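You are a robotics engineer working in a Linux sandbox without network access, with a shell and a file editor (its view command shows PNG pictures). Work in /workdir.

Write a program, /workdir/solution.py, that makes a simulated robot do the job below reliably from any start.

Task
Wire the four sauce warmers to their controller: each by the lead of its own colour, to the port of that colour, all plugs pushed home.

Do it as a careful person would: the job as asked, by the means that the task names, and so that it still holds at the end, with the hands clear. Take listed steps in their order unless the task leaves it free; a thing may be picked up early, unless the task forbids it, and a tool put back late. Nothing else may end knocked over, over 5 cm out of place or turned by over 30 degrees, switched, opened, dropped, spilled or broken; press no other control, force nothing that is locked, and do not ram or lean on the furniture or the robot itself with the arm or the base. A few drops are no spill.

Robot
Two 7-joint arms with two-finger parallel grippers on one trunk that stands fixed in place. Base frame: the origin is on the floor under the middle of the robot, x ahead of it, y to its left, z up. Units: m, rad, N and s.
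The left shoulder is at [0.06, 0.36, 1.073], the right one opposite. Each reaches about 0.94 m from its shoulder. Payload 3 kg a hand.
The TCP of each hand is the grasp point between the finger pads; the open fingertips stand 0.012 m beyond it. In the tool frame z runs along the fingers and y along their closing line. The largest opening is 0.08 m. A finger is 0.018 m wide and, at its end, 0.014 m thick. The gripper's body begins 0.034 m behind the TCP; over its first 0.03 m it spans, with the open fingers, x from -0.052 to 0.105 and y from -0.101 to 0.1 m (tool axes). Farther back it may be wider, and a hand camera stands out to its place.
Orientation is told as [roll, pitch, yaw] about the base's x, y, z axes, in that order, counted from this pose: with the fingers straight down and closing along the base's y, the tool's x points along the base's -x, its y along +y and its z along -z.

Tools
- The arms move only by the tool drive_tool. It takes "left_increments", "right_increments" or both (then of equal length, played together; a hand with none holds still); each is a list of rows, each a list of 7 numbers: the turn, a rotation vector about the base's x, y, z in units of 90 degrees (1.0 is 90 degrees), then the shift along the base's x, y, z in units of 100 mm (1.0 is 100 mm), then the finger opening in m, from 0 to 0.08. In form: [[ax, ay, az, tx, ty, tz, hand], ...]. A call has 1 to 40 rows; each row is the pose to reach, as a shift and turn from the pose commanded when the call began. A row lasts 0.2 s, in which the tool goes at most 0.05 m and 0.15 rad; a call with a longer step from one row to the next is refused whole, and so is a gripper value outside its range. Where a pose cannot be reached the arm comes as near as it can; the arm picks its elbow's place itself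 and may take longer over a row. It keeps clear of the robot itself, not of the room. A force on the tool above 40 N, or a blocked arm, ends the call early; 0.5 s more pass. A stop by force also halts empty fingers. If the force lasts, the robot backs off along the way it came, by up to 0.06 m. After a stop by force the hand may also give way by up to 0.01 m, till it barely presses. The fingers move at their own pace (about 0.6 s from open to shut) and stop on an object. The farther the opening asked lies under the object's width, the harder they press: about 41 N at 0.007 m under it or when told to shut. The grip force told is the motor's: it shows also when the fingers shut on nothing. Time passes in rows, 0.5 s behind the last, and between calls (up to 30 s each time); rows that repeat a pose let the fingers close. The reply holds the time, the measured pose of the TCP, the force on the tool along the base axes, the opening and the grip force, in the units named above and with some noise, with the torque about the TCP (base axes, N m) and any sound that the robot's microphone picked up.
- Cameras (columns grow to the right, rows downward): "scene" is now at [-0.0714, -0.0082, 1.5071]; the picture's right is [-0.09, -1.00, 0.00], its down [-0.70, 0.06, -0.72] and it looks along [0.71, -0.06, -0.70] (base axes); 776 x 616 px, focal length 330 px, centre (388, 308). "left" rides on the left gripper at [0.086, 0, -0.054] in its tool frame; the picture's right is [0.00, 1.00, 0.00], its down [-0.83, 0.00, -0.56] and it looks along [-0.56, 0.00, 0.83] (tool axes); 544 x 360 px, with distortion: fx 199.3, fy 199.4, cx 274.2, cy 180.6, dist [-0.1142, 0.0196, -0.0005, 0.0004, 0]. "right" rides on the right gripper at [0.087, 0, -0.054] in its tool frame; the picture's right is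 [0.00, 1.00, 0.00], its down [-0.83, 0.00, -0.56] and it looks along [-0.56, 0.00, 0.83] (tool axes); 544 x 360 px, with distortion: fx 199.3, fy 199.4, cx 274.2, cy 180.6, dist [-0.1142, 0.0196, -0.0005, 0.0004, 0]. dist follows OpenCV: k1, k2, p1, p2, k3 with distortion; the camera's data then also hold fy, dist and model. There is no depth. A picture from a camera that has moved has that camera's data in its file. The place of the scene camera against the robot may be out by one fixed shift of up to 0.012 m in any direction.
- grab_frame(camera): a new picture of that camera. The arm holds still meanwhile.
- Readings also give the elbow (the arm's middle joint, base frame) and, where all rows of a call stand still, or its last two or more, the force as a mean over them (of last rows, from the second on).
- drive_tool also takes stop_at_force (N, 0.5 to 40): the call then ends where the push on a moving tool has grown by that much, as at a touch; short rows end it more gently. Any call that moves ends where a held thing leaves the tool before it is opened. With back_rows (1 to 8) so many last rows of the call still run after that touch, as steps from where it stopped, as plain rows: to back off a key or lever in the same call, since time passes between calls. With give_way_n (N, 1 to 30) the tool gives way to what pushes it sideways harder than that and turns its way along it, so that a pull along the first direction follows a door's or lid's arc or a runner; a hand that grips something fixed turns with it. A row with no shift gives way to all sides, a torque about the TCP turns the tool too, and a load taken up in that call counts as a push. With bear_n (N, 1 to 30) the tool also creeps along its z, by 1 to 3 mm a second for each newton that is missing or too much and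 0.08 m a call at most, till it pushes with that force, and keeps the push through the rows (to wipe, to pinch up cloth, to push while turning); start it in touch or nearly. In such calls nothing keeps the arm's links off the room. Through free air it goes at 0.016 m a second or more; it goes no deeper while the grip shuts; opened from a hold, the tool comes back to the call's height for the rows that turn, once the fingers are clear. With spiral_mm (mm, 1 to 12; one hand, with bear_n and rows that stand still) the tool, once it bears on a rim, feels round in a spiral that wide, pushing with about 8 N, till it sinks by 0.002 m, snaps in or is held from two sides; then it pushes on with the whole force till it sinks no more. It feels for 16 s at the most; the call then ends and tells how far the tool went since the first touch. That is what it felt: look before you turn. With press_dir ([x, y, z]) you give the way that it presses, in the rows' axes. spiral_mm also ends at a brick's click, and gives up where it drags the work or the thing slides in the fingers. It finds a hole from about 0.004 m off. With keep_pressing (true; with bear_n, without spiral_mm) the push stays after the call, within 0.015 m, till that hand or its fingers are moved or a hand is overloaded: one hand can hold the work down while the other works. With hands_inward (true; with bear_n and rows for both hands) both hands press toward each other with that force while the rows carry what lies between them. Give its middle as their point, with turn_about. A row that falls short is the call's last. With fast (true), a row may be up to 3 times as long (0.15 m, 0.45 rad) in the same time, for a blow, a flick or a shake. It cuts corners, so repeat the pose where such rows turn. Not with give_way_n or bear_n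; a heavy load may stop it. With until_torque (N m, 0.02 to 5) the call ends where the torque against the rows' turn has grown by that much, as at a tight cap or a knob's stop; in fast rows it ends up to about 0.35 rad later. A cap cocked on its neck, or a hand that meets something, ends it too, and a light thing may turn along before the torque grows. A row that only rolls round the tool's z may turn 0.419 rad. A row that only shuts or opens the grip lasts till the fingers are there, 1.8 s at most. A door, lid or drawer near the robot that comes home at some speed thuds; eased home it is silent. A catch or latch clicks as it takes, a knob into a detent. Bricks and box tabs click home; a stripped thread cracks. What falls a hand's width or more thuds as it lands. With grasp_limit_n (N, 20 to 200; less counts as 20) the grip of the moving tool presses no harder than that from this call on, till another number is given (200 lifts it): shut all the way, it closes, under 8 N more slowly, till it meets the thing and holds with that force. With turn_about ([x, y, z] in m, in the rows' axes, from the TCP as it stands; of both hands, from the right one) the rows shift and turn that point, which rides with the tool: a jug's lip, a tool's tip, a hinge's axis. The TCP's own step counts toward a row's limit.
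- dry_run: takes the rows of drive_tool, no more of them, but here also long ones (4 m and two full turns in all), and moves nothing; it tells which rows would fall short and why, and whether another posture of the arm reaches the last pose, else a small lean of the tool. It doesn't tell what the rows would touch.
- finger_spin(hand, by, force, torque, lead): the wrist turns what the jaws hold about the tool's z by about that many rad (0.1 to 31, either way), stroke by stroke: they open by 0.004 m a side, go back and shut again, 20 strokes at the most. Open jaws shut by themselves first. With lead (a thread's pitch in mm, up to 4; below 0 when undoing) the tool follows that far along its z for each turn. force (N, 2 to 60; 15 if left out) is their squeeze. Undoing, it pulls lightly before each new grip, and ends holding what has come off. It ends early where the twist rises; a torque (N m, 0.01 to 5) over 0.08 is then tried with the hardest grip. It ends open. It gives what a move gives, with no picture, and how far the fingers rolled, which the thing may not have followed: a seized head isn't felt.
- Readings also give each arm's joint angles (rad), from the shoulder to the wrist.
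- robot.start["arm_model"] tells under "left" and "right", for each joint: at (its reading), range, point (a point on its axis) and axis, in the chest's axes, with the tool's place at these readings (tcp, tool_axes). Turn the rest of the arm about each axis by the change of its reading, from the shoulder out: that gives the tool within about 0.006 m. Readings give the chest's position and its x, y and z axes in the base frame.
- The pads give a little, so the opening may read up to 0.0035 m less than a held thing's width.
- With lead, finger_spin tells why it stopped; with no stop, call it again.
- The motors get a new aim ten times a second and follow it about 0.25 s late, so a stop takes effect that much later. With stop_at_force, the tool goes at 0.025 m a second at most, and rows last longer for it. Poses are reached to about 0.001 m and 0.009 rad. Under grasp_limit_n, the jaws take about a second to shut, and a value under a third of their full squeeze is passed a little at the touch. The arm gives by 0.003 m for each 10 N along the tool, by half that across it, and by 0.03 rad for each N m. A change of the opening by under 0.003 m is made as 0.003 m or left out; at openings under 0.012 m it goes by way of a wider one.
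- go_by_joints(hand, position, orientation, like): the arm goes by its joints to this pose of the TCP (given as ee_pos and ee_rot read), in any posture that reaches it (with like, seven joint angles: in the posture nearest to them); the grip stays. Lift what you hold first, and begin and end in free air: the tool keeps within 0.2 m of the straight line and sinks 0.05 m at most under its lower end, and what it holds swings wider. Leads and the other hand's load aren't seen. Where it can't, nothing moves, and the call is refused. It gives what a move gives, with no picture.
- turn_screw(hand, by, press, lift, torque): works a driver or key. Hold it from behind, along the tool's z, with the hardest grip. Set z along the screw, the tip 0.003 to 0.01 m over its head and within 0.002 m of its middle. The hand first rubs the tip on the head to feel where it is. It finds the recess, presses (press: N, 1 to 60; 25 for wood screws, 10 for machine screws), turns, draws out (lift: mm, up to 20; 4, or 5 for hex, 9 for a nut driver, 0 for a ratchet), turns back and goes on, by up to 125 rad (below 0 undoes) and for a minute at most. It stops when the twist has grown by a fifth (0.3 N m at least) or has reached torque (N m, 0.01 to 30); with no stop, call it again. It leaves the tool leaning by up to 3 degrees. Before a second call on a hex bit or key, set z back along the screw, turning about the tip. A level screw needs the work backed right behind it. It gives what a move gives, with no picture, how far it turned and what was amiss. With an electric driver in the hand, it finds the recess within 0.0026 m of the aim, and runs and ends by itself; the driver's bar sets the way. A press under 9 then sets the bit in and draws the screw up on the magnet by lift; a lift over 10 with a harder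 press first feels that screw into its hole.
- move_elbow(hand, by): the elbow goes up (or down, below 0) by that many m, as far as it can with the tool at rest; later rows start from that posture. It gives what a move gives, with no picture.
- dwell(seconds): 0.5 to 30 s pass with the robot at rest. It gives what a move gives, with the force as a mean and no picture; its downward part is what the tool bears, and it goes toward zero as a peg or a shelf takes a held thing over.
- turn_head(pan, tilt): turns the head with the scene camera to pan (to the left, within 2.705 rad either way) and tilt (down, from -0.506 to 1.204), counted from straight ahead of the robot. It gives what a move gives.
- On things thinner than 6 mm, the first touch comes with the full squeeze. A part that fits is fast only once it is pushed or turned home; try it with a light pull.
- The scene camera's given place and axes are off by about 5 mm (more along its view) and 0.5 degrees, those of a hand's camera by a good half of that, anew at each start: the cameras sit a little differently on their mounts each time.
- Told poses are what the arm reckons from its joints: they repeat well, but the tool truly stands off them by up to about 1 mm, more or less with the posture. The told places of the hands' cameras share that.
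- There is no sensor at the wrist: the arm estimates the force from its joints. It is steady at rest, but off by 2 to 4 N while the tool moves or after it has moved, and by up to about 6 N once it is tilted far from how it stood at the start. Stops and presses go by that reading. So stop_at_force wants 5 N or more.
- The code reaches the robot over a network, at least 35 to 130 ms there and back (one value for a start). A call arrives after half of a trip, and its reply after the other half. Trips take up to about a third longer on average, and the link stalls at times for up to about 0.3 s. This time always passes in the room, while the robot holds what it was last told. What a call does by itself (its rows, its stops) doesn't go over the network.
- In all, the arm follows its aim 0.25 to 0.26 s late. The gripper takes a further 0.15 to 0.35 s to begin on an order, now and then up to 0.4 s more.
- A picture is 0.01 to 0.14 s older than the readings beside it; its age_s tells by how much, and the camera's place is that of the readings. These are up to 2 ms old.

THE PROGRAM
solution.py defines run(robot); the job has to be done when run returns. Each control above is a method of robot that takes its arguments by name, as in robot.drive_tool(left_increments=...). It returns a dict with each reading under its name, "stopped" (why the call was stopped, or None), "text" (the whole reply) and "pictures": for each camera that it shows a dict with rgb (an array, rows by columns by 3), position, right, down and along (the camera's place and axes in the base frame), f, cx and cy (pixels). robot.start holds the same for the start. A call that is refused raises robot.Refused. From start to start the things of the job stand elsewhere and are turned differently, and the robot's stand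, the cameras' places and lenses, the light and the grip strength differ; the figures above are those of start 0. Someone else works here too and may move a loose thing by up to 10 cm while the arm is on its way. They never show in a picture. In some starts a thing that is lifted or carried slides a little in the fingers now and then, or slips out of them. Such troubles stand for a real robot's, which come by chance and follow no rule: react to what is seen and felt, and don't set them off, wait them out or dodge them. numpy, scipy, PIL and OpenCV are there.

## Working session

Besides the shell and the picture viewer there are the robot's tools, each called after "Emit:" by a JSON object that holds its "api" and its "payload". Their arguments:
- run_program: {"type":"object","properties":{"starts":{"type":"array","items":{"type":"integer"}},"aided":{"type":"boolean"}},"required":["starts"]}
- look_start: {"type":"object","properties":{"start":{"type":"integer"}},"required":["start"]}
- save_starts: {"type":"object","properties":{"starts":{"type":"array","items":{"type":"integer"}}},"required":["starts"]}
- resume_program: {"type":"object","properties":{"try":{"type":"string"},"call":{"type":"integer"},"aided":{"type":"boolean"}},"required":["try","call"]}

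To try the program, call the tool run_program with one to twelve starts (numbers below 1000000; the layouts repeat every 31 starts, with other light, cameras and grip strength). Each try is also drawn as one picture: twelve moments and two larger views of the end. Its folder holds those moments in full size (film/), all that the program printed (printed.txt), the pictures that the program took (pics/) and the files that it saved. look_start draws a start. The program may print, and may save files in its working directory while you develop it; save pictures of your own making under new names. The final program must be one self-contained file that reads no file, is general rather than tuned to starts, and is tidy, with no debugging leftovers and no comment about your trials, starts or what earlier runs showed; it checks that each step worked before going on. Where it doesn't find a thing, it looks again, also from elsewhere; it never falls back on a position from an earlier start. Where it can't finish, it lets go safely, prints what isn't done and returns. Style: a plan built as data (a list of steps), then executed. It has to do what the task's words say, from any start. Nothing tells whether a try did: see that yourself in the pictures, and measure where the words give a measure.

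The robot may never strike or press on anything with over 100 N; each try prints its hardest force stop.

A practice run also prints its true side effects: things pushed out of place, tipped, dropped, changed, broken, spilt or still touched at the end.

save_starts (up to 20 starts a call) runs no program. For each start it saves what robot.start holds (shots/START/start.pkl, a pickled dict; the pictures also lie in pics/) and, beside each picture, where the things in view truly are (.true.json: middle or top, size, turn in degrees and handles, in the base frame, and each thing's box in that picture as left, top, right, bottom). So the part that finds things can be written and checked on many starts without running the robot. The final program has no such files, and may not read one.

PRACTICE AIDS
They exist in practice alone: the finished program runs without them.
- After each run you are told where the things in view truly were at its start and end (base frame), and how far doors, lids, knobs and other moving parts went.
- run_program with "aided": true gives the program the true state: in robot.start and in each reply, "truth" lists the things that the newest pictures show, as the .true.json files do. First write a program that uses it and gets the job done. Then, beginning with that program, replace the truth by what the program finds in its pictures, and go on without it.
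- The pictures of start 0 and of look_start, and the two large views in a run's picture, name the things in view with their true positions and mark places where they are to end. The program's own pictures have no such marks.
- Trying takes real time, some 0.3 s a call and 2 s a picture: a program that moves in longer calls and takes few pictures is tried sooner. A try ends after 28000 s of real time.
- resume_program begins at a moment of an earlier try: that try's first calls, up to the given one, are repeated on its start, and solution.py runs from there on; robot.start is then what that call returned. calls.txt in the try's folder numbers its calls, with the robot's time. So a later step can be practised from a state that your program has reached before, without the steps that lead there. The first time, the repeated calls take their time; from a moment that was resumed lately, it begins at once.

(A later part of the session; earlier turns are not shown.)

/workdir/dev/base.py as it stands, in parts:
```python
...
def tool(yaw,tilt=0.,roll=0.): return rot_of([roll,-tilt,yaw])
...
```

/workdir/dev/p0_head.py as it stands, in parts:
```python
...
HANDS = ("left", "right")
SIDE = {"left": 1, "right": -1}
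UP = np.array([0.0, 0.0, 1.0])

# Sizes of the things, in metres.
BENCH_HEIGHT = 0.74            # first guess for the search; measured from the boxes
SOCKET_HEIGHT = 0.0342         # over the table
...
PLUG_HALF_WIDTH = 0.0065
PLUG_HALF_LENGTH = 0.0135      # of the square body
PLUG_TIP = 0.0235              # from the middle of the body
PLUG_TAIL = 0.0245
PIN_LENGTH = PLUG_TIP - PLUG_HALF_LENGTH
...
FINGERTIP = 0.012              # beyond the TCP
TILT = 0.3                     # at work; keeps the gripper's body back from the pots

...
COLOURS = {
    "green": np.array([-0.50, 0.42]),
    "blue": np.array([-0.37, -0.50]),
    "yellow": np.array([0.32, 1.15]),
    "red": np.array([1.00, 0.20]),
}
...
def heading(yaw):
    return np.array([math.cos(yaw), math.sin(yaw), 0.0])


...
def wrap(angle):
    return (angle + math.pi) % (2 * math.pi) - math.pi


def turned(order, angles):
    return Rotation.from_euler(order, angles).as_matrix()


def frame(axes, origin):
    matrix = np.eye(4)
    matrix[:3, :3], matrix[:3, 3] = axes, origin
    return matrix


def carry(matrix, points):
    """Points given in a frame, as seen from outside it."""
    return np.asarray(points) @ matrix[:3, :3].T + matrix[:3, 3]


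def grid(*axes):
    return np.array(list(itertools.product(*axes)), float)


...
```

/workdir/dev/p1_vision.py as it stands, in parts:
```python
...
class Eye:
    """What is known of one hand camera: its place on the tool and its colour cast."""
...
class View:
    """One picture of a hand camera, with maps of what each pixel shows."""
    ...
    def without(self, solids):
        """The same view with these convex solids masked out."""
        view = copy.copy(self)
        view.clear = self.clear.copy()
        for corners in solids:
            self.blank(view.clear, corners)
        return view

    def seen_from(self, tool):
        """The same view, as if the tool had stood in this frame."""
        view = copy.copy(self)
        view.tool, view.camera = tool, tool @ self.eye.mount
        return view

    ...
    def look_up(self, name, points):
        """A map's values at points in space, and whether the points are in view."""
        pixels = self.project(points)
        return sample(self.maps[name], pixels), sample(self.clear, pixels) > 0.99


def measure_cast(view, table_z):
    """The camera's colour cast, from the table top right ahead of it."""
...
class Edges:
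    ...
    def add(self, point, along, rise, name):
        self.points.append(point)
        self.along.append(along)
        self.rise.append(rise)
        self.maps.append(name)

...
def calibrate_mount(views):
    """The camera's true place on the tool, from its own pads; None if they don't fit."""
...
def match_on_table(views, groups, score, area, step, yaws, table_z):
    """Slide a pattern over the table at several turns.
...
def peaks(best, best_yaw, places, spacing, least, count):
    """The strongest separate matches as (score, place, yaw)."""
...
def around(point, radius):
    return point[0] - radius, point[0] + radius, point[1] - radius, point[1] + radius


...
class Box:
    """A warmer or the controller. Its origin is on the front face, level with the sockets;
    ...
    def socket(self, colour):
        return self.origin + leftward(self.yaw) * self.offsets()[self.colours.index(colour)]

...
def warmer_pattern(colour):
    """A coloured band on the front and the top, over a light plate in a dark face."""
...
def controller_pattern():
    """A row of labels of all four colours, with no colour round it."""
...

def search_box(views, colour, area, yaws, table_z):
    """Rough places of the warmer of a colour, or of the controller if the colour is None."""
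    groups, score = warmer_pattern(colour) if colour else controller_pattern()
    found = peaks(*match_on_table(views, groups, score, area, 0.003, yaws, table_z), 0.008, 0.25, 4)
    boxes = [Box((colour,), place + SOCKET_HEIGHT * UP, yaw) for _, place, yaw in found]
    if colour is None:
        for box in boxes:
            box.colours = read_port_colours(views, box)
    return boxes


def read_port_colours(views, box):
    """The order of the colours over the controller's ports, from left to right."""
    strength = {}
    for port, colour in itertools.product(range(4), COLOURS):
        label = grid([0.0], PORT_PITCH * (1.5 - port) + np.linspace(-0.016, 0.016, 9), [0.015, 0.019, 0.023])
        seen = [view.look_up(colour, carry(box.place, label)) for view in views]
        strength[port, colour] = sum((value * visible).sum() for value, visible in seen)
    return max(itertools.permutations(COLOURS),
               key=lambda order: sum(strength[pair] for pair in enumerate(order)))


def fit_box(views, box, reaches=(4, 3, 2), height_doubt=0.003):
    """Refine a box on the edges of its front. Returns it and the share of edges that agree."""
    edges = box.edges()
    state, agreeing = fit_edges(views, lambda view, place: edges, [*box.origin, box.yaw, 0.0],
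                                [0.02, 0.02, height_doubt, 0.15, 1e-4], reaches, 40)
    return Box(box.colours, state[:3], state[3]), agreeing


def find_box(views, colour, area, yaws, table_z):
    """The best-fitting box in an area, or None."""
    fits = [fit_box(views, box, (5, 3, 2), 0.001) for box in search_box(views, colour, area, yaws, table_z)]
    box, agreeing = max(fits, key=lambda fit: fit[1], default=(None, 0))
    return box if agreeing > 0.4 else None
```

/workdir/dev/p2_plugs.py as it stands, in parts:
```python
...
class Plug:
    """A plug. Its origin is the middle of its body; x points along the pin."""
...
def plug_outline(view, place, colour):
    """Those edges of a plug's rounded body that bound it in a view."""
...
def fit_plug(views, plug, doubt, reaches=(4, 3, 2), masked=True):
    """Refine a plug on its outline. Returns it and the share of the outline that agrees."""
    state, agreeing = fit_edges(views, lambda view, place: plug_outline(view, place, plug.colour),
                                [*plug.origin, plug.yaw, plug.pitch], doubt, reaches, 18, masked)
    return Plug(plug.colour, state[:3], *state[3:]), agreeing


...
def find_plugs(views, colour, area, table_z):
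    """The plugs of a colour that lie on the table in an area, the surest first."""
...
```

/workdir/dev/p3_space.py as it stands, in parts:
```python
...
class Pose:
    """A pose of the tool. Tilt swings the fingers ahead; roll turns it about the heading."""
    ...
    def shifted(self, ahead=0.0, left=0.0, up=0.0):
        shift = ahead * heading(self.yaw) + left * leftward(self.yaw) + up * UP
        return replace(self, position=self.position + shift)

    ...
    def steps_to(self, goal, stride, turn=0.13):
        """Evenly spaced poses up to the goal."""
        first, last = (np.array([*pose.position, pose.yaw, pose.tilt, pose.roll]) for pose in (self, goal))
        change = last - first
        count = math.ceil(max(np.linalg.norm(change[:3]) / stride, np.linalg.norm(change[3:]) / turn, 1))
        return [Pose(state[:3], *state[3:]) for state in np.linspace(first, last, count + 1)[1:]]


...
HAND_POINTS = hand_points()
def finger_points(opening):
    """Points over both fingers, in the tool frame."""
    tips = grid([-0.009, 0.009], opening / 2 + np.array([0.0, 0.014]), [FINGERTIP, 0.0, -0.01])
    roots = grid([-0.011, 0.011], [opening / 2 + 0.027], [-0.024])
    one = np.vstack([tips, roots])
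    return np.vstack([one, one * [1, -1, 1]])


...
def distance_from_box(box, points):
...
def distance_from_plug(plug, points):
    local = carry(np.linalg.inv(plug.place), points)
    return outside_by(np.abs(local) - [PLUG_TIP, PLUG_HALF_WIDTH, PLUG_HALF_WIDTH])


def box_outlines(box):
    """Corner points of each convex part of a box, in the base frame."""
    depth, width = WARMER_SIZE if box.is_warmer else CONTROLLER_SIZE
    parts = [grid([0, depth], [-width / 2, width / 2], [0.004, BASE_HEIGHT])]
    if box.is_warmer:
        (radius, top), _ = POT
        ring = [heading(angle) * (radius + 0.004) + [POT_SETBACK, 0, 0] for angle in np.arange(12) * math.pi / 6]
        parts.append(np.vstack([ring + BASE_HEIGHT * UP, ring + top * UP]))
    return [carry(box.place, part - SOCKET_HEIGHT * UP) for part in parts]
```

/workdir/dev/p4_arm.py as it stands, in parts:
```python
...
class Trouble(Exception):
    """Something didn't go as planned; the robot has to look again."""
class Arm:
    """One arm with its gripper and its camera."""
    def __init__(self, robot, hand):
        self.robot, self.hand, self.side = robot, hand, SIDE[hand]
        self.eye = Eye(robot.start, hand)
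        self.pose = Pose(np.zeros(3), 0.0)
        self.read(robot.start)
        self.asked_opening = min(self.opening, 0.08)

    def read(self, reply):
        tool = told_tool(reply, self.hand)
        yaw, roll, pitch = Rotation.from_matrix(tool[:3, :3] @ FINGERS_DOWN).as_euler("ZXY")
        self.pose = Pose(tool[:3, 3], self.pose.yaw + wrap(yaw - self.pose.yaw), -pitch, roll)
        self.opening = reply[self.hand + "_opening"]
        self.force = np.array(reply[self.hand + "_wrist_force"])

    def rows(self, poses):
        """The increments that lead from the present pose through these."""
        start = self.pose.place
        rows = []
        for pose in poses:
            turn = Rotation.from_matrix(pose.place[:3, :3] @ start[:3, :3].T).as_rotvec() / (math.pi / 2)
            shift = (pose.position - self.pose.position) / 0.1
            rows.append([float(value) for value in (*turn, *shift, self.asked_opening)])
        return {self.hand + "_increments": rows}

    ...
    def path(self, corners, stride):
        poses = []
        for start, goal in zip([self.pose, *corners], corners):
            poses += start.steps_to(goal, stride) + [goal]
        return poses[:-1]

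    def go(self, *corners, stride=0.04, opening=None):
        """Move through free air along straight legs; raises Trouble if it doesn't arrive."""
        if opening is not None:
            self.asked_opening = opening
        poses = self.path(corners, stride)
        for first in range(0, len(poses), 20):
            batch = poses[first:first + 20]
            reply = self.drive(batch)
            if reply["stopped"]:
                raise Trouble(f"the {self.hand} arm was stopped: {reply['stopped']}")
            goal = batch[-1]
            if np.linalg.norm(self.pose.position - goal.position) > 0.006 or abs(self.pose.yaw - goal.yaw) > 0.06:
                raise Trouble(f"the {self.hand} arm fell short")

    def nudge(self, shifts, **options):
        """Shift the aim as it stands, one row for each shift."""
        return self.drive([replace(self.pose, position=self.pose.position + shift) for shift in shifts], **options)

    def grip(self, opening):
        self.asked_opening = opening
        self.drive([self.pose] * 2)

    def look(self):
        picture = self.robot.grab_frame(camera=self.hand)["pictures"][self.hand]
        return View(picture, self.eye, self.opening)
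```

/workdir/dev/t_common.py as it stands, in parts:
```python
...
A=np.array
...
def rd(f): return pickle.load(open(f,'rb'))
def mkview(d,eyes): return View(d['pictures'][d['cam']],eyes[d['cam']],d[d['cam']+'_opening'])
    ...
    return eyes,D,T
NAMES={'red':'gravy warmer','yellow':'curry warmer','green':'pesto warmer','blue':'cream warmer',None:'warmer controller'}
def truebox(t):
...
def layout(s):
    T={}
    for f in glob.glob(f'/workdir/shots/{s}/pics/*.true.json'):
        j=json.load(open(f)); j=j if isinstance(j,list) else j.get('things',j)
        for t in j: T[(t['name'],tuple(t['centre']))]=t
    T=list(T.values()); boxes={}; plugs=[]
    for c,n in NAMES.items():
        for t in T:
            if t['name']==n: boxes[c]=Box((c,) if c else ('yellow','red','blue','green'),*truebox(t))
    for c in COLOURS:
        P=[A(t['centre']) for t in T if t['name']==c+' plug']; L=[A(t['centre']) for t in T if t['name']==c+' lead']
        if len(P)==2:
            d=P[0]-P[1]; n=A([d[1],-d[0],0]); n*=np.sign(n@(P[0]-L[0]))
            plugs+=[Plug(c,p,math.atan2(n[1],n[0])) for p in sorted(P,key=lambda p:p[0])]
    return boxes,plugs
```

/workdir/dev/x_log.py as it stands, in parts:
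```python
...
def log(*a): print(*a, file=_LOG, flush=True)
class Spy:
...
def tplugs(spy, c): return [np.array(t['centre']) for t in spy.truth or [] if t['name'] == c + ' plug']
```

```bash
cd /workdir/dev && python3 - <<'EOF'
s=open('p0_head.py').read()
s=s.replace('''UP = np.array([0.0, 0.0, 1.0])
''','''UP = np.array([0.0, 0.0, 1.0])
CONTROLLER = "controller"      # the warmers go by their colours
''')
s=s.replace('''TILT = 0.3 ''','''FINGER_GAP = 0.026             # opening that goes round a plug
SHOULDER = np.array([0.06, 0.36, 1.073])
TILT = 0.3 ''')
s=s.replace("BENCH_HEIGHT = 0.74            # first guess for the search; measured from the boxes","BENCH_HEIGHT = 0.74            # first guess for the search; then measured by touch")
open('p0_head.py','w').write(s)
s=open('p1_vision.py').read()
a=s.index('def search_box'); b=s.index('def read_port_colours')
s=s[:a]+s[b:]
a=s.index('def find_box')
s=s[:a]+'''def find_box(views, name, area, table_z):
    """The controller or the warmer of a colour, if it stands in the area; else None."""
    groups, score = controller_pattern() if name == CONTROLLER else warmer_pattern(name)
    matches = match_on_table(views, groups, score, area, 0.003, np.radians(np.arange(-49, 50, 7)), table_z)
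    fits = []
    for _, place, yaw in peaks(*matches, 0.008, 0.25, 4):
        box = Box((name,), place + SOCKET_HEIGHT * UP, yaw)
        if name == CONTROLLER:
            box.colours = read_port_colours(views, box)
        fits.append(fit_box(views, box, (5, 3, 2), 0.001))
    box, agreeing = max(fits, key=lambda fit: fit[1], default=(None, 0))
    return box if agreeing > 0.4 else None
'''
open('p1_vision.py','w').write(s)
s=open('p2_plugs.py').read()
s+='''

def fit_held_plug(view, held):
    """The plug between the fingers, from a TCP that stands level at work; None if it isn't seen."""
    view = view.seen_from(Pose(np.zeros(3), 0.0).place)
    edges = plug_outline(view, held.place, held.colour)
    across = np.abs(np.array(edges.along)[:, 1]) > 0.5
    points, inward = np.array(edges.points)[across], 0.001 * np.array(edges.rise)[across]

    def contrast(plug):
        inside, outside = (view.look_up(held.colour, carry(plug.place, points + step))[0] for step in (inward, -inward))
        return np.mean(inside - outside) - 15 * abs(plug.origin[2] - held.origin[2]) - 0.3 * abs(plug.pitch - held.pitch)

    guesses = [Plug(held.colour, held.origin + up * UP, 0.0, held.pitch + pitch)
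               for up, pitch in grid(np.linspace(-0.009, 0.009, 19), np.linspace(-0.42, 0.42, 15))]
    plug, agreeing = fit_plug([view], max(guesses, key=contrast), [0.001, 0.0015, 0.003, 0.005, 0.1], (3, 2), False)
    return plug if agreeing > 0.5 else None


def measure_seat(views, box, colour):
    """How far the plug of a colour stands out of its socket on a box; None if there is none."""
    views = [view.seen_from(np.linalg.inv(box.place) @ view.tool) for view in views]
    y = box.offsets()[box.colours.index(colour)]
    fits = [fit_plug(views, Plug(colour, np.array([-PLUG_HALF_LENGTH - gap, y, 0.0]), 0.0),
                     [0.003, 0.0007, 0.0003, 0.04, 0.04], (3, 2)) for gap in (0.0, 0.004, 0.008)]
    plug, agreeing = max(fits, key=lambda fit: fit[1])
    return -plug.origin[0] - PLUG_HALF_LENGTH if agreeing > 0.5 else None
'''
open('p2_plugs.py','w').write(s)
s=open('p3_space.py').read()
s=s.replace("[FINGERTIP, 0.0, -0.01])","[FINGERTIP, 0.006, 0.0, -0.01])")
s=s.replace('''def box_outlines''','''def plug_corners(plug):
    """Corner points round a plug, in the base frame."""
    return carry(plug.place, grid([-PLUG_TAIL, PLUG_TIP], [-0.008, 0.008], [-0.008, 0.008]))


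def box_outlines''')
s+='''

def pose_holding(held, goal, roll=0.0):
    """The pose that brings a held plug level to where the goal is."""
    position = goal.origin - turned("ZXY", [goal.yaw, roll, held.pitch]) @ held.origin
    return Pose(position, goal.yaw, TILT - held.pitch, roll)
'''
open('p3_space.py','w').write(s)
s=open('p4_arm.py').read()
s=s.replace('''        self.asked_opening = min(self.opening, 0.08)
''','''        self.asked_opening = min(self.opening, 0.08)
        self.held = None            # the plug in the fingers, as fit_held_plug tells it
''')
s=s.replace('''    def rows(self, poses):''','''    def unwound(self, pose):
        """The same pose, with the count of turns that suits the wrist."""
        middle = -0.87 * self.side
        return replace(pose, yaw=middle + wrap(pose.yaw - middle))

    def spare_reach(self, pose):
        """Roughly how much farther the arm could stretch at this pose; below zero it falls short."""
        if abs(self.unwound(pose).yaw + 0.87 * self.side) > 2.95:
            return -1.0
        along = pose.place[:3, 2]
        wrist = pose.position - 0.207 * along - SHOULDER * [1, self.side, 1]
        return 0.712 - math.hypot(wrist @ along, np.linalg.norm(np.cross(wrist, along)) - 0.088)

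    def can_follow(self, corners):
        """Whether the arm could go through these poses from where it is."""
        corners = [self.unwound(pose) for pose in corners]
        poses = [pose for start, goal in zip([self.pose, *corners], corners) for pose in start.steps_to(goal, 0.3, 0.8)]
        try:
            reply = self.robot.dry_run(**self.rows(poses))
        except self.robot.Refused:
            return False
        return f"{self.hand} hand would fall short" not in reply

    def rows(self, poses):''')
s=s.replace('''        poses = self.path(corners, stride)
''','''        poses = self.path([self.unwound(pose) for pose in corners], stride)
''')
s=s.replace('''    def nudge(self''','''    def lower(self, depth, force=8.0):
        """Go straight down gently; tells whether something was touched on the way."""
        count = max(1, math.ceil(depth / 0.004))
        reply = self.nudge([-UP * depth * (k + 1) / count for k in range(count)], stop_at_force=force)
        return bool(reply["stopped"])

    def nudge(self''')
open('p4_arm.py','w').write(s)
s=open('t_common.py').read()
s=s.replace("None:'warmer controller'","'controller':'warmer controller'").replace("(c,) if c else (","(c,) if c!='controller' else (")
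open('t_common.py','w').write(s)
EOF
cat > p5_bench.py <<'EOF'


# ---------------------------------------------------------------- the table

@dataclass(frozen=True)
class Socket:
    box: str
    colour: str

    def __str__(self):
        return f"the {self.colour} port" if self.box == CONTROLLER else f"the {self.colour} warmer"

    @property
    def partner(self):
        """The socket for the other end of the lead."""
        return Socket(self.colour if self.box == CONTROLLER else CONTROLLER, self.colour)


class Bench:
    """What is known of the things on the table, and where that leaves room for a hand."""

    def __init__(self):
        self.table_z = BENCH_HEIGHT
        self.boxes = {}
        self.loose = []             # plugs that lie on the table
        self.filled = set()         # sockets with a plug in them
        self.home = set()           # those of them where it is fully in
        self.views = []             # of the whole table

    def plug_at(self, socket, gap=0.0):
        """A plug in line with a socket, a gap short of being home."""
        box = self.boxes[socket.box]
        origin = box.socket(socket.colour) - heading(box.yaw) * (PLUG_HALF_LENGTH + gap)
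        return Plug(socket.colour, origin, box.yaw)

    def table_only(self, view):
        """The view without the boxes and the plugs that stick in them."""
        solids = [part for box in self.boxes.values() for part in box_outlines(box)]
        return view.without(solids + [plug_corners(self.plug_at(socket)) for socket in self.filled])

    def update_box(self, name, views, area=None):
        """Find a box again where it was, else in the area. Tells whether it was seen."""
        known = self.boxes.get(name)
        if known is not None:
            box, agreeing = fit_box(views, replace(known, origin=self.at_height(known.origin, SOCKET_HEIGHT)),
                                    height_doubt=0.001)
            if agreeing > 0.5:
                self.boxes[name] = box
                return True
        box = area and find_box(views, name, area, self.table_z)
        if box:
            self.boxes[name] = replace(box, colours=known.colours) if known else box
        return bool(box)

    def update_plugs(self, views):
        """Find all loose plugs in front of the boxes."""
        views = [self.table_only(view) for view in views]
        fronts = np.array([box.origin for box in self.boxes.values()])
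        area = (fronts[:, 0].min() - 0.32, fronts[:, 0].max() + 0.03,
                fronts[:, 1].min() - 0.25, fronts[:, 1].max() + 0.25)
        self.loose = []
        for colour in COLOURS:
            count = 2 - sum(socket.colour == colour for socket in self.filled)
            if count:
                self.loose += find_plugs(views, colour, area, self.table_z)[:count]

    def at_height(self, point, height):
        return np.array([point[0], point[1], self.table_z + height])

    def nearest_box(self, point):
        return min(self.boxes.values(), key=lambda box: distance_from_box(box, point))

    def room(self, poses, opening, apart_from=None):
        """The least distance of the hand from the boxes and from the plugs that stick in them."""
        hand = np.vstack([HAND_POINTS, finger_points(opening)])
        points = np.vstack([carry(pose.place, hand) for pose in poses])
        gaps = [distance_from_box(box, points).min() for box in self.boxes.values()]
        gaps += [distance_from_plug(self.plug_at(socket), points).min() for socket in self.filled - {apart_from}]
        body = min(carry(pose.place, HAND_POINTS)[:, 2].min() for pose in poses)
        return min([body - self.table_z - 0.003, *gaps])

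    def room_from_loose(self, pose, opening, plug):
        """The least distance of the hand from the loose plugs other than this one."""
        points = carry(pose.place, np.vstack([HAND_POINTS, finger_points(opening)]))
        return min((distance_from_plug(other, points).min() for other in self.others(plug)), default=1.0)

    def others(self, plug):
        return [other for other in self.loose
                if other.colour != plug.colour or np.linalg.norm(other.origin - plug.origin) > 0.012]

    def clutter(self, points, colours, views=None):
        """How far leads of these colours cover each of the points; what is hidden counts a little."""
        covered, seen = 0.0, False
        for view, colour in itertools.product(views or self.views, colours):
            value, visible = view.look_up(colour, points)
            covered, seen = np.maximum(covered, value * visible), seen | visible
        return np.where(seen, covered, 0.2)

    def free_places(self, ideal, colour, yaws):
        """Places for a plug in front of the boxes, the best first."""
        patch = grid(np.linspace(-0.02, 0.025, 16), np.linspace(-0.03, 0.03, 21), [-0.004])
        line = self.boxes[CONTROLLER].origin[0]
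        places = []
        for x, y, yaw in grid(line - np.linspace(0.07, 0.15, 7), ideal[1] + np.linspace(-0.12, 0.12, 17), yaws):
            plug = Plug(colour, self.at_height((x, y), PLUG_HALF_WIDTH), yaw)
            covered = self.clutter(carry(plug.place, patch), set(COLOURS) - {colour}).mean()
            near = min((np.linalg.norm(other.origin - plug.origin) for other in self.loose), default=1.0)
            cost = (np.linalg.norm((plug.origin - ideal)[:2]) + 0.05 * abs(yaw - yaws[0])
                    + 1.5 * covered + 5 * max(0.0, 0.06 - near))
            places.append((cost, plug))
        return [plug for _, plug in sorted(places, key=lambda place: place[0])]

    def route(self, start, goal, opening, lowest):
        """Corners of a way that rises, crosses clear of the boxes, and comes down at the goal."""
        for height, detour in itertools.product((0.07, 0.095, 0.125, 0.165), (0.0, 0.05)):
            if height >= lowest:
                z = max(self.table_z + height, min(start.position[2], goal.position[2]))
                first, last = (pose.at_height(max(z, pose.position[2])) for pose in (start, goal))
                state = (np.array([*first.position, first.yaw, first.tilt, first.roll])
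                         + [*last.position, last.yaw, last.tilt, last.roll]) / 2
                legs = [first, Pose(state[:3] - [detour, 0, 0], *state[3:]), last] if detour else [first, last]
                poses = [pose for a, b in zip(legs, legs[1:]) for pose in a.steps_to(b, 0.015, 0.1)]
                if self.room(poses, opening) > 0.012:
                    break
        return legs + [goal]

    def grasp_for(self, plug, view=None):
        """The best pose for taking a plug off the table, or None if there is no room for the hand."""
        options = []
        for back, turn in grid([0.003, 0.0, 0.006], [0.0, 0.15, -0.15, 0.3, -0.3]):
            z = max(plug.origin[2], self.table_z + PLUG_HALF_WIDTH) + 0.0092
            pose = Pose(plug.origin - back * heading(plug.yaw), plug.yaw + turn).at_height(z)
            room = self.room([pose], FINGER_GAP)
            if room > 0.003 and self.room_from_loose(pose, FINGER_GAP, plug) > 0.001:
                cost = abs(turn) + 30 * abs(back - 0.003) + 50 * max(0.0, 0.008 - room)
                options.append((cost, pose))
        return min(options, key=lambda option: option[0], default=(0, None))[1]

    def rake_for(self, plug):
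        """Where shut fingers come down behind a plug to draw it into the open, and how far they go."""
        box = self.nearest_box(plug.origin)
        fingers, options = finger_points(0.0), []
        for turn, along, tilt, roll in grid([0.0, 0.25, -0.25, 0.5, -0.5], [-0.011, -0.02, 0.0],
                                            [TILT, 0.38], [0.0, 0.17, -0.17, 0.34, -0.34]):
            pose = Pose(plug.origin + along * heading(plug.yaw), box.yaw + turn, tilt, roll)
            pose = pose.shifted(0.01, up=self.table_z + 0.003 - carry(pose.place, fingers)[:, 2].min())
            while distance_from_plug(plug, carry(pose.place, fingers)).min() < 0.0025:
                pose = pose.shifted(0.001)
            room = min(self.room([pose], 0.0), self.room_from_loose(pose, 0.0, plug) + 0.002)
            slant = abs(math.cos(plug.yaw - pose.yaw))
            cost = (0.4 * abs(turn) + 0.7 * slant + 15 * abs(along + 0.011) + 2 * (tilt - TILT) + abs(roll)
                    + 200 * max(0.0, 0.004 - room))
            options.append((cost, pose))
        pose = min(options, key=lambda option: option[0])[1]
        for way in np.arange(0.02, 0.13, 0.005):
            grasp = Pose(self.at_height(plug.origin - way * heading(pose.yaw), 0.0157), plug.yaw)
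            if self.room([grasp.shifted(-0.003)], FINGER_GAP) > 0.008:
                break
        return pose, way + 0.004

    def in_the_way(self, plug, yaw, way):
        """The loose plug that this one would come too near on its way back from the boxes, if any."""
        track = plug.origin - np.outer(np.linspace(0, way, 8), heading(yaw))
        near = [other for other in self.others(plug) if distance_from_plug(other, track).min() < 0.028]
        return min(near, key=lambda other: other.origin[0], default=None)
EOF
cat > p6_job.py <<'EOF'


# ---------------------------------------------------------------- the job

class Job:
    """The robot's skills. Each checks what it did and raises Trouble if it went wrong."""

    def __init__(self, robot):
        self.arms = [Arm(robot, hand) for hand in HANDS]
        self.bench = Bench()

    # -------- getting about

    def travel(self, arm, goal, opening=None):
        """Go to a pose over the boxes' heads, with the other arm out of the way."""
        for other in self.arms:
            if other is not arm:
                self.park(other)
        self.cross(arm, goal, opening)

    def cross(self, arm, goal, opening=None):
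        goal = arm.unwound(goal)
        if arm.held:
            arm.go(*self.bench.route(arm.pose, goal, 2 * PLUG_HALF_WIDTH, 0.07), stride=0.025)
        else:
            first, *rest = self.bench.route(arm.pose, goal, max(arm.opening, opening or 0.0), 0.12)
            if first.position[2] > arm.pose.position[2] + 0.005:
                arm.go(first, stride=0.03)
            arm.go(*rest, opening=opening)

    def park(self, arm):
        rest = Pose(self.bench.at_height((0.47, 0.42 * arm.side), 0.27), 0.0, 0.0)
        if np.linalg.norm(arm.pose.position - rest.position) > 0.02:
            self.cross(arm, rest)

    # -------- looking

    def overlook(self, arm, shift=(0.0, 0.0, 0.0)):
        """Bring a hand high over its half of the table."""
        self.cross(arm, Pose(self.bench.at_height((0.6, 0.2 * arm.side), 0.24) + shift, 0.0, 0.0), 0.08)

    def calibrate(self):
        """Learn each hand camera's colour cast and its true place on the tool."""
        for arm in self.arms:
            for shift in VANTAGE_SHIFTS:
                self.overlook(arm, np.array(shift) * [1, arm.side, 1])
                arm.go(replace(arm.pose, tilt=-0.3))
                views = [arm.look()]
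                arm.grip(0.035)
                views.append(arm.look())
                mount = calibrate_mount(views)
                if mount is not None:
                    arm.eye.mount = mount
                    break
            self.overlook(arm)
            arm.eye.cast = measure_cast(arm.look(), self.bench.table_z)

    def survey(self, colour=None):
        """Find the boxes and the loose plugs; looks from elsewhere while any are missing."""
        bench, views = self.bench, []
        for shift in VANTAGE_SHIFTS:
            for arm in sorted(self.arms, key=lambda arm: arm.pose.position[2]):
                self.overlook(arm, np.array(shift) * [1, arm.side, 1])
                views.append(arm.look())
            bench.views = views[-2:]
            for name in (CONTROLLER, *COLOURS):
                bench.update_box(name, bench.views, (0.6, 1.05, -0.65, 0.65))
            if len(bench.boxes) <= len(COLOURS):
                continue
            bench.update_plugs(views)
            if colour is None or any(plug.colour == colour for plug in bench.loose):
                return
        raise Trouble(f"found no loose {colour} plug" if len(bench.boxes) > len(COLOURS) else "not all boxes were found")

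    def feel_table(self):
        """Measure the table's height with a light touch on a bare spot."""
        bench = self.bench
        front = bench.boxes[CONTROLLER].origin
        place = bench.free_places(front - [0.12, 0, 0], None, [0.0])[0]
        pose = Pose(bench.at_height(place.origin, 0.032), 0.0)
        arm = max(self.arms, key=lambda arm: arm.spare_reach(pose))
        self.travel(arm, pose, 0.0)
        if not arm.lower(0.035, 6.0):
            raise Trouble("the table wasn't felt")
        bench.table_z = carry(arm.pose.place, finger_points(0.0))[:, 2].min()

    def look_closely(self, arm, plug):
        """Find a loose plug again from near by, with the boxes and plugs round it."""
        bench = self.bench
        self.travel(arm, Pose(bench.at_height(plug.origin, 0.125), 0.0, 0.05).shifted(-0.05), 0.08)
        view = arm.look()
        for name, box in list(bench.boxes.items()):
            if distance_from_box(box, plug.origin) < 0.16:
                bench.update_box(name, [view])
        view = bench.table_only(view)
        for colour in {other.colour for other in bench.loose if np.linalg.norm(other.origin - plug.origin) < 0.1}:
            for seen in find_plugs([view], colour, around(plug.origin, 0.11), bench.table_z)[:2]:
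                bench.loose = bench.others(seen) + [seen]
                if colour == plug.colour and np.linalg.norm(seen.origin - plug.origin) < 0.02:
                    plug, view.plug = seen, seen
        if not hasattr(view, "plug"):
            raise Trouble(f"the {plug.colour} plug isn't where it was")
        return plug, view

    def inspect(self, socket):
        """Look at a socket from near by and note whether its plug is home."""
        bench = self.bench
        plug = bench.plug_at(socket)
        pose = Pose(bench.at_height(plug.origin, 0.125), plug.yaw, 0.1).shifted(-0.03)
        arm = min(self.arms, key=lambda arm: np.linalg.norm(arm.pose.position - pose.position) + (arm.spare_reach(pose) < 0))
        self.travel(arm, pose, 0.08)
        view = arm.look()
        if not bench.update_box(socket.box, [view], around(plug.origin, 0.13)):
            raise Trouble(f"{socket} isn't in sight")
        gap = measure_seat([view], bench.boxes[socket.box], socket.colour)
        note('seat', socket, gap)
        (bench.filled.discard if gap is None else bench.filled.add)(socket)
        (bench.home.add if gap is not None and gap < 0.003 else bench.home.discard)(socket)

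    # -------- moving plugs on the table

    def rake(self, arm, pose, way):
        """Draw a plug away from the boxes with shut fingers."""
        self.travel(arm, pose.shifted(up=0.045), 0.0)
        arm.lower(arm.pose.position[2] - pose.position[2])
        short = arm.pose.position[2] - pose.position[2]
        if short < 0.006:
            arm.go(arm.pose.shifted(-way), stride=0.012)
        arm.go(arm.pose.shifted(0.004), arm.pose.shifted(0.004, up=0.04), stride=0.02)
        if short >= 0.006:
            raise Trouble("the fingers didn't get behind the plug")

    def pick_up(self, arm, plug, grasp, side_view):
        """Take a plug by the sides of its body."""
        bench = self.bench
        self.travel(arm, grasp.shifted(up=0.04), FINGER_GAP)
        view = arm.look()
        plug, agreeing = fit_plug([side_view, view], plug, [0.003, 0.003, 0.002, 0.15, 0.08])
        note('hover', plug, agreeing)
        grasp = bench.grasp_for(plug)
        if agreeing < 0.45 or grasp is None:
            raise Trouble(f"the {plug.colour} plug can't be taken as it lies")
        arm.go(grasp.shifted(up=0.022), stride=0.015)
        arm.lower(arm.pose.position[2] - grasp.position[2])
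        if arm.pose.position[2] > grasp.position[2] + 0.0055:
            raise Trouble("the fingers met something beside the plug")
        arm.grip(0.0)
        if not 0.0105 < arm.opening < 0.0145:
            arm.grip(FINGER_GAP)
            raise Trouble(f"the fingers didn't shut on the {plug.colour} plug")
        offset = turned("z", -arm.pose.yaw) @ (plug.origin - arm.pose.position)
        arm.held = Plug(plug.colour, offset * [1, 0, 1], 0.0, plug.pitch)
        bench.loose = bench.others(plug)
        self.check_hold(arm, arm.look())

    def check_hold(self, arm, view):
        """See how the plug sits in the fingers now."""
        held = fit_held_plug(view, arm.held) if arm.opening > 0.009 else None
        note('held', arm.held, '->', held)
        if held is None:
            raise Trouble(f"the {arm.held.colour} plug isn't properly in the fingers")
        arm.held = held

    def put_down(self, arm, ideal, taker):
        """Lay the held plug on a free place near the ideal one, where the taker can get it."""
        bench = self.bench
        level = replace(arm.held, pitch=0.0)
        for place in bench.free_places(ideal, arm.held.colour, [0.0, 0.4, -0.4]):
            pose = pose_holding(level, place)
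            if min(arm.spare_reach(pose), taker.spare_reach(pose) - 0.015) > 0 and bench.room([pose], FINGER_GAP) > 0.012:
                break
        else:
            raise Trouble("there is no free place for the plug")
        note('put', place)
        self.travel(arm, pose.shifted(up=0.02))
        self.let_go(arm)

    def let_go(self, arm):
        """Lower the hand to the table and open it."""
        arm.lower(arm.pose.position[2] - self.bench.table_z - 0.0155, 6.0)
        arm.grip(FINGER_GAP)
        arm.held = None
        arm.go(arm.pose.shifted(up=0.04), stride=0.02)

    # -------- plugging in

    def roll_for(self, socket, held):
        """The roll about the plug that leaves the hand most room at a socket, if it needs any."""
        def cost(roll):
            poses = [pose_holding(held, self.bench.plug_at(socket, gap), roll) for gap in (0.001, 0.02, 0.04)]
            return abs(roll) + 200 * max(0.0, 0.003 - self.bench.room(poses, 2 * PLUG_HALF_WIDTH, socket))

        return min(np.linspace(-0.6, 0.6, 13), key=cost)

    def line_up(self, arm, socket):
        """Bring the held plug in front of a socket and measure both in one picture."""
        bench = self.bench
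        for _ in range(4):
            roll = self.roll_for(socket, arm.held)
            aim = bench.plug_at(socket, 0.035)
            pose = pose_holding(arm.held, aim, roll)
            if np.linalg.norm(pose.position - arm.pose.position) > 0.045:
                self.travel(arm, pose.shifted(up=0.025))
            arm.go(pose, stride=0.012)
            view = arm.look()
            self.check_hold(arm, view)
            view = view.without([plug_corners(aim)])
            if not bench.update_box(socket.box, [view], around(aim.origin, 0.15)):
                raise Trouble(f"{socket} isn't in sight")
            note('box', bench.boxes[socket.box])
            if np.linalg.norm(bench.plug_at(socket, 0.035).origin - aim.origin) < 0.012:
                return roll
        raise Trouble(f"{socket} doesn't keep its place")

    def push_home(self, arm, yaw, stroke):
        """Push the held plug along its axis till it snaps in. Tells whether it did."""
        way = heading(yaw)
        reply = arm.nudge([way * depth for depth in np.linspace(0, stroke, math.ceil(stroke / 0.0015) + 1)[1:]])
        for _ in range(5):
            if "snap" in reply["text"] or reply["stopped"] or -arm.force @ way > 32:
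                break
            reply = arm.nudge([way * 0.001, way * 0.002, way * 0.002])
        if not reply["stopped"]:
            arm.nudge([way * min(0.0, 0.00017 * (arm.force @ way))] * 2)
        return "snap" in reply["text"]

    def plug_in(self, arm, socket):
        bench = self.bench
        for _ in range(3):
            roll = self.line_up(arm, socket)
            arm.go(pose_holding(arm.held, bench.plug_at(socket, PIN_LENGTH + 0.004), roll), stride=0.01)
            if self.push_home(arm, bench.boxes[socket.box].yaw, PIN_LENGTH + 0.006):
                break
            note('NO SNAP'); arm.look()
            arm.go(arm.pose.shifted(-0.025), stride=0.005)
        else:
            raise Trouble(f"the plug doesn't go into {socket}")
        arm.grip(0.022)
        arm.held = None
        bench.filled.add(socket)
        arm.go(arm.pose.shifted(up=0.04), stride=0.02)
        self.inspect(socket)

    # -------- deciding what to do next

    def plug_for(self, socket):
        """Of the lead's loose plugs, the one that keeps the lead from crossing itself."""
        bench = self.bench
        plugs = [plug for plug in bench.loose if plug.colour == socket.colour]
        ahead = sum(heading(plug.yaw) for plug in plugs)
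        left = np.cross(UP, ahead)
        side = np.sign((bench.plug_at(socket).origin - bench.plug_at(socket.partner).origin)[1])
        return max(plugs, key=lambda plug: side * plug.origin @ left)

    def serving(self, socket):
        """The arms that reach a socket."""
        pose = Pose(self.bench.plug_at(socket, 0.003).origin + 0.009 * UP, self.bench.boxes[socket.box].yaw)
        arms = sorted(self.arms, key=lambda arm: -arm.spare_reach(pose))
        return arms[:1] + [arm for arm in arms[1:] if arm.spare_reach(pose) > 0.005]

    def advance(self, plug, socket, to_socket=True):
        """Do one thing that brings a plug nearer to a socket: rake, hand over or plug in."""
        bench = self.bench
        serving = self.serving(socket)
        rough = Pose(bench.at_height(plug.origin, 0.016), plug.yaw)
        able = [arm for arm in serving if arm.spare_reach(rough) > 0.005]
        arm = max(able or self.arms, key=lambda arm: arm.spare_reach(rough))
        plug, view = self.look_closely(arm, plug)
        grasp = bench.grasp_for(plug)
        note('advance', plug, socket, arm.hand, [a.hand for a in serving], grasp)
        if grasp is None:
            pose, way = bench.rake_for(plug)
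            blocker = bench.in_the_way(plug, pose.yaw, way)
            note('rake', pose, way, bench.room([pose], 0.0), 'blocker', blocker)
            if blocker and to_socket:
                other = socket.partner if blocker.colour == plug.colour else Socket(CONTROLLER, blocker.colour)
                return self.advance(blocker, other, False)
            return self.rake(max([arm, *self.arms], key=lambda arm: arm.spare_reach(pose) > 0.005), pose, way)
        if not arm.can_follow([grasp.shifted(up=0.11), grasp]):
            arm = next(other for other in self.arms if other is not arm)
            note('other arm')
        self.pick_up(arm, plug, grasp, view)
        if to_socket and arm in serving:
            return self.plug_in(arm, socket)
        target = bench.plug_at(socket).origin
        ideal = np.array([bench.boxes[CONTROLLER].origin[0] - 0.11, np.clip(target[1], -0.13, 0.13), 0.0])
        self.put_down(arm, ideal, serving[0])

    def recover(self):
        """Free the hands after trouble."""
        for arm in self.arms:
            try:
                if arm.held and arm.opening > 0.009:
                    self.put_down(arm, arm.pose.position - [0.08, 0, 0], arm)
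            except Trouble:
                self.let_go(arm)
            arm.held = None

    def connect(self, socket):
        """Get a plug of its colour home in a socket."""
        for _ in range(8):
            if socket in self.bench.home:
                return
            try:
                self.survey(socket.colour)
                self.advance(self.plug_for(socket), socket)
            except Trouble as trouble:
                note('TROUBLE', socket, trouble)
                self.recover()
        if socket not in self.bench.home:
            raise Trouble(f"no plug is home in {socket}")

    def stand_clear(self):
        for arm in self.arms:
            self.park(arm)


VANTAGE_SHIFTS = (0.0, 0.0, 0.0), (-0.05, 0.09, -0.04), (0.04, -0.07, -0.05)


def wiring_plan(job):
    """The steps, side by side and from the controller outward, so that long leads lie on top."""
    middle = job.bench.boxes[CONTROLLER].origin[1]
    offsets = {colour: job.bench.boxes[colour].origin[1] - middle for colour in COLOURS}
    colours = sorted(COLOURS, key=lambda colour: (offsets[colour] > 0, abs(offsets[colour])))
    sockets = [Socket(box, colour) for colour in colours for box in (CONTROLLER, colour)]
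    return [(job.connect, socket) for socket in sockets] + [(job.inspect, socket) for socket in sockets]


def execute(plan):
    for action, *arguments in plan:
        try:
            note('STEP', action.__name__, *arguments)
            action(*arguments)
        except Trouble as trouble:
            print("Trouble:", trouble)


def run(robot):
    job = Job(robot)
    execute([(job.calibrate,), (job.survey,), (job.feel_table,)])
    note('table', job.bench.table_z)
    execute(wiring_plan(job))
    execute([(job.stand_clear,)])
    print("home:", len(job.bench.home))
EOF
cat > x_tail.py <<'EOF'
def _fmt(a):
    if isinstance(a, Plug): return f"{a.colour}{np.round(a.origin*1000,1)} y{math.degrees(a.yaw):.0f} p{math.degrees(a.pitch):.1f}"
    if isinstance(a, Box): return f"{np.round(a.origin*1000,1)} y{math.degrees(a.yaw):.1f}"
    if isinstance(a, Pose): return f"P{np.round(a.position*1000)} y{math.degrees(a.yaw):.0f} t{a.tilt:.2f} r{a.roll:.2f}"
    if isinstance(a, float): return f"{a:.4f}"
    return str(a)
def note(*a):
    log(*map(_fmt, a))
    if _SPY.truth:
        for x in a:
            if isinstance(x, Plug) and x.origin[2] > .5 and a[0] in ('hover', 'advance'):
                P = tplugs(_SPY, x.colour)
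                if P: log('      err', np.round((x.origin - min(P, key=lambda p: np.linalg.norm(p - x.origin))) * 1000, 1)); break
_run = run
def run(robot):
    global _SPY
    _SPY = Spy(robot)
    try: _run(_SPY)
    except Exception:
        import traceback; log(traceback.format_exc()); print(traceback.format_exc()[-400:])
EOF
cat > build.sh <<'EOF'
#!/bin/bash
cd /workdir/dev
P="p0_head.py p1_vision.py p2_plugs.py p3_space.py p4_arm.py p5_bench.py p6_job.py"
if [ "$1" = final ]; then cat $P | grep -v '^ *note(' > ../solution.py; else cat $P x_log.py x_tail.py $2 > ../solution.py; fi
cd ..; python3 -m py_compile solution.py; python3 -m pyflakes solution.py 2>/dev/null; wc -l solution.py
EOF
chmod +x build.sh; ./build.sh dev
python3 - <<'EOF'
from t_common import *
np.set_printoptions(precision=4)
st=rd('/workdir/shots/2/start.pkl'); eyes={h:Eye(st,h) for h in HANDS}
fs=sorted(glob.glob('/workdir/runs/006_start2/p00[3-7]*.pkl'))
V=[mkview(rd(f),eyes) for f in fs]
m=calibrate_mount([View(st['pictures']['right'],eyes['right'],.08),V[1]]); print(m is None)
if m is not None: eyes['right'].mount=m
for f in fs:
    v=mkview(rd(f),eyes); t=time.time()
    print(fit_held_plug(v,Plug('green',A([0.,0,-.0085]),0.)),time.time()-t)
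EOF
```

```text
1402 solution.py
False
Plug(colour='green', origin=array([ 0.0002,  0.    , -0.0078]), yaw=np.float64(0.0003347038967264204), pitch=np.float64(-0.07938901764802175)) 0.04995274543762207
Plug(colour='green', origin=array([ 0.0005,  0.    , -0.0076]), yaw=np.float64(0.0001948316419496236), pitch=np.float64(-0.08614205050877304)) 0.0510408878326416
Plug(colour='green', origin=array([ 0.0007, -0.    , -0.0077]), yaw=np.float64(0.000771954067243356), pitch=np.float64(-0.02227425069451923)) 0.04749345779418945
Plug(colour='green', origin=array([ 0.0006, -0.0001, -0.0074]), yaw=np.float64(-0.00010595182708251106), pitch=np.float64(-0.08014896931448838)) 0.05240654945373535
Plug(colour='green', origin=array([ 0.0005, -0.0001, -0.0077]), yaw=np.float64(0.0012822142257337967), pitch=np.float64(-0.01913761672835152)) 0.04935479164123535
```

Emit:
{"api": "run_program", "payload": {"starts": [0,2,3,20], "aided": true}}

```text
start 0: the program ran to its end; ended at 859 s after 616 calls; force stops 0; side effects: none; picture: runs/012_start0/film.png
truly, at the start (base frame, m): red lead middle [0.65, -0.385, 0.742]; red plug middle [0.612, -0.239, 0.746], turned -68.0 degrees; red plug middle [0.655, -0.234, 0.746], turned 11.0 degrees; yellow lead middle [0.64, 0.295, 0.742]; yellow plug middle [0.623, 0.145, 0.747], turned -90.0 degrees; yellow plug middle [0.665, 0.146, 0.746], turned 74.0 degrees; green lead middle [0.717, -0.239, 0.742]; green plug middle [0.628, -0.117, 0.746], turned -128.0 degrees; green plug middle [0.667, -0.097, 0.746], turned 28.0 degrees; blue lead middle [0.612, 0.151, 0.742]; blue plug middle [0.668, 0.011, 0.746], turned 163.0 degrees; blue plug middle [0.706, 0.033, 0.746], turned 130.0 degrees; gravy warmer middle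 [0.851, 0.295, 0.808], turned -84.0 degrees; curry warmer middle [0.86, 0.14, 0.808], turned -90.0 degrees
truly, at the end (base frame, m): red lead middle [0.677, -0.216, 0.751]; red plug middle [0.515, -0.29, 0.714], turned -9.0 degrees; red plug middle [0.754, -0.036, 0.773], turned -7.0 degrees; yellow lead middle [0.572, 0.05, 0.744]; yellow plug middle [0.749, 0.008, 0.774], turned -85.0 degrees; yellow plug middle [0.67, 0.145, 0.746], turned -78.0 degrees; green lead middle [0.65, -0.235, 0.751]; green plug middle [0.702, -0.278, 0.749], turned 71.0 degrees; green plug middle [0.762, -0.124, 0.773], turned 42.0 degrees; blue lead middle [0.702, -0.235, 0.753]; blue plug middle [0.885, -0.365, 0.773], turned -118.0 degrees; blue plug middle [0.758, -0.08, 0.774], turned -159.0 degrees
Trouble: no plug is home in the green warmer
Trouble: no plug is home in the yellow warmer
Trouble: no plug is home in the red warmer
home: 5

start 2: the program ran to its end; ended at 1151 s after 760 calls; force stops 0; side effects: sw yellow lead a on the floor; sw yellow lead b on the floor; picture: runs/012_start2/film.png
truly, at the start (base frame, m): red lead middle [0.58, -0.286, 0.742]; red plug middle [0.555, -0.137, 0.746], turned -74.0 degrees; red plug middle [0.599, -0.137, 0.746], turned 5.0 degrees; yellow lead middle [0.504, 0.263, 0.739]; yellow plug middle [0.545, 0.118, 0.746], turned -135.0 degrees; yellow plug middle [0.585, 0.136, 0.746], turned -154.0 degrees; green lead middle [0.692, -0.2, 0.742]; green plug middle [0.648, -0.056, 0.746], turned -147.0 degrees; green plug middle [0.692, -0.049, 0.746], turned 8.0 degrees; blue lead middle [0.617, 0.224, 0.742]; blue plug middle [0.67, 0.083, 0.746], turned -139.0 degrees; blue plug middle [0.709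, 0.104, 0.746], turned 0.0 degrees; gravy warmer middle [0.764, 0.326, 0.808], turned -90.0 degrees; curry warmer middle [0.817, 0.183, 0.808], turned -91.0 degrees; pesto warmer middle [0.831, -0.195, 0.808], turned -90.0 degrees; cream warmer middle [0.864, -0.344, 0.808], turned -99.0 degrees
truly, at the end (base frame, m): red lead middle [0.558, -0.038, 0.689]; red plug middle [0.504, -0.056, 0.474], turned -72.0 degrees; red plug middle [0.756, 0.027, 0.773], turned -39.0 degrees; yellow lead middle [0.481, 0.131, 0.003]; yellow plug middle [0.346, 0.203, 0.006], turned 178.0 degrees; yellow plug middle [0.381, 0.234, 0.006], turned 132.0 degrees; green lead middle [0.666, -0.164, 0.747]; green plug middle [0.753, -0.061, 0.773], turned 0.0 degrees; green plug middle [0.693, -0.047, 0.746], turned -130.0 degrees; blue lead middle [0.665, -0.185, 0.749]; blue plug middle [0.707, -0.373, 0.747], turned -123.0 degrees; blue plug middle [0.755, -0.017, 0.774], turned 159.0 degrees; gravy warmer middle [0.764, 0.326, 0.808], turned -90.0 degrees
Trouble: no plug is home in the green warmer
Trouble: no plug is home in the blue warmer
Trouble: no plug is home in the yellow port
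Trouble: no plug is home in the yellow warmer
Trouble: no plug is home in the red warmer
home: 3

start 3: the program ran to its end; ended at 1968 s after 1354 calls; force stops 2, the hardest at 40 N; side effects: none; picture: runs/012_start3/film.png
truly, at the start (base frame, m): red lead middle [0.58, -0.224, 0.742]; red plug middle [0.576, -0.073, 0.746], turned -18.0 degrees; red plug middle [0.62, -0.079, 0.746], turned -3.0 degrees; yellow lead middle [0.529, 0.227, 0.717]; yellow plug middle [0.591, 0.095, 0.747], turned -57.0 degrees; yellow plug middle [0.627, 0.122, 0.746], turned -110.0 degrees; green lead middle [0.695, -0.243, 0.742]; green plug middle [0.675, -0.094, 0.746], turned -156.0 degrees; green plug middle [0.719, -0.094, 0.746], turned -1.0 degrees; blue lead middle [0.69, 0.144, 0.742]; blue plug middle [0.624, 0.008, 0.746], turned 124.0 degrees; blue plug middle [0.666, -0.005, 0.746], turned -4.0 degrees; pesto warmer middle [0.847, -0.235, 0.808], turned -84.0 degrees; curry warmer middle [0.86, 0.141, 0.808], turned -87.0 degrees; cream warmer middle [0.857, -0.379, 0.808], turned -86.0 degrees; gravy warmer middle [0.852, 0.284, 0.808], turned -91.0 degrees
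truly, at the end (base frame, m): red lead middle [0.613, 0.074, 0.743]; red plug middle [0.718, 0.127, 0.746], turned -170.0 degrees; red plug middle [0.787, 0.013, 0.746], turned -117.0 degrees; yellow lead middle [0.626, 0.074, 0.744]; yellow plug middle [0.767, 0.035, 0.746], turned 167.0 degrees; yellow plug middle [0.705, -0.062, 0.747], turned -146.0 degrees; green lead middle [0.676, -0.141, 0.749]; green plug middle [0.832, -0.088, 0.774], turned 4.0 degrees; green plug middle [0.694, -0.089, 0.75], turned -97.0 degrees; blue lead middle [0.664, -0.14, 0.745]; blue plug middle [0.656, -0.371, 0.746], turned -62.0 degrees; blue plug middle [0.845, -0.046, 0.773], turned -126.0 degrees
Trouble: no plug is home in the green warmer
Trouble: no plug is home in the blue warmer
Trouble: no plug is home in the yellow port
Trouble: no plug is home in the yellow warmer
Trouble: no plug is home in the red port
Trouble: no plug is home in the red warmer
Trouble: the right arm fell short
Trouble: the left arm fell short
home: 2

start 20: the program ran to its end; ended at 1160 s after 770 calls; force stops 0; side effects: sw yellow lead a on the floor; sw yellow lead b on the floor; picture: runs/012_start20/film.png
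truly, at the start (base frame, m): red lead middle [0.63, -0.097, 0.742]; red plug middle [0.606, 0.03, 0.746], turned 167.0 degrees; red plug middle [0.643, 0.054, 0.746], turned 92.0 degrees; yellow lead middle [0.609, 0.279, 0.742]; yellow plug middle [0.554, 0.152, 0.746], turned 34.0 degrees; yellow plug middle [0.591, 0.126, 0.746], turned 55.0 degrees; green lead middle [0.673, -0.266, 0.742]; green plug middle [0.653, -0.124, 0.746], turned 162.0 degrees; green plug middle [0.696, -0.114, 0.746], turned 88.0 degrees; blue lead middle [0.672, 0.377, 0.742]; blue plug middle [0.657, 0.227, 0.746], turned -170.0 degrees; blue plug middle [0.701, 0.229, 0.746], turned -26.0 degrees; gravy warmer middle [0.833, 0.402, 0.808], turned -67.0 degrees; cream warmer middle [0.808, -0.294, 0.808], turned -98.0 degrees; curry warmer middle [0.867, 0.229, 0.808], turned -85.0 degrees; pesto warmer middle [0.864, -0.139, 0.808], turned -98.0 degrees
truly, at the end (base frame, m): red lead middle [0.58, 0.174, 0.747]; red plug middle [0.644, 0.355, 0.747], turned -132.0 degrees; red plug middle [0.749, 0.071, 0.774], turned -10.0 degrees; yellow lead middle [0.363, 0.172, 0.004]; yellow plug middle [0.435, 0.294, 0.006], turned 25.0 degrees; yellow plug middle [0.51, 0.24, 0.006], turned 12.0 degrees; green lead middle [0.606, 0.025, 0.747]; green plug middle [0.748, -0.018, 0.774], turned -31.0 degrees; green plug middle [0.688, -0.106, 0.746], turned 87.0 degrees; blue lead middle [0.577, -0.079, 0.748]; blue plug middle [0.623, -0.286, 0.746], turned -76.0 degrees; blue plug middle [0.749, 0.026, 0.774], turned -172.0 degrees; gravy warmer middle [0.833, 0.402, 0.808], turned -67.0 degrees; cream warmer middle [0.814, -0.294, 0.808], turned -96.0 degrees
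Trouble: no plug is home in the green warmer
Trouble: no plug is home in the blue warmer
Trouble: no plug is home in the yellow port
Trouble: no plug is home in the yellow warmer
Trouble: no plug is home in the red warmer
Trouble: the right arm fell short
Trouble: the right arm fell short
home: 3
```

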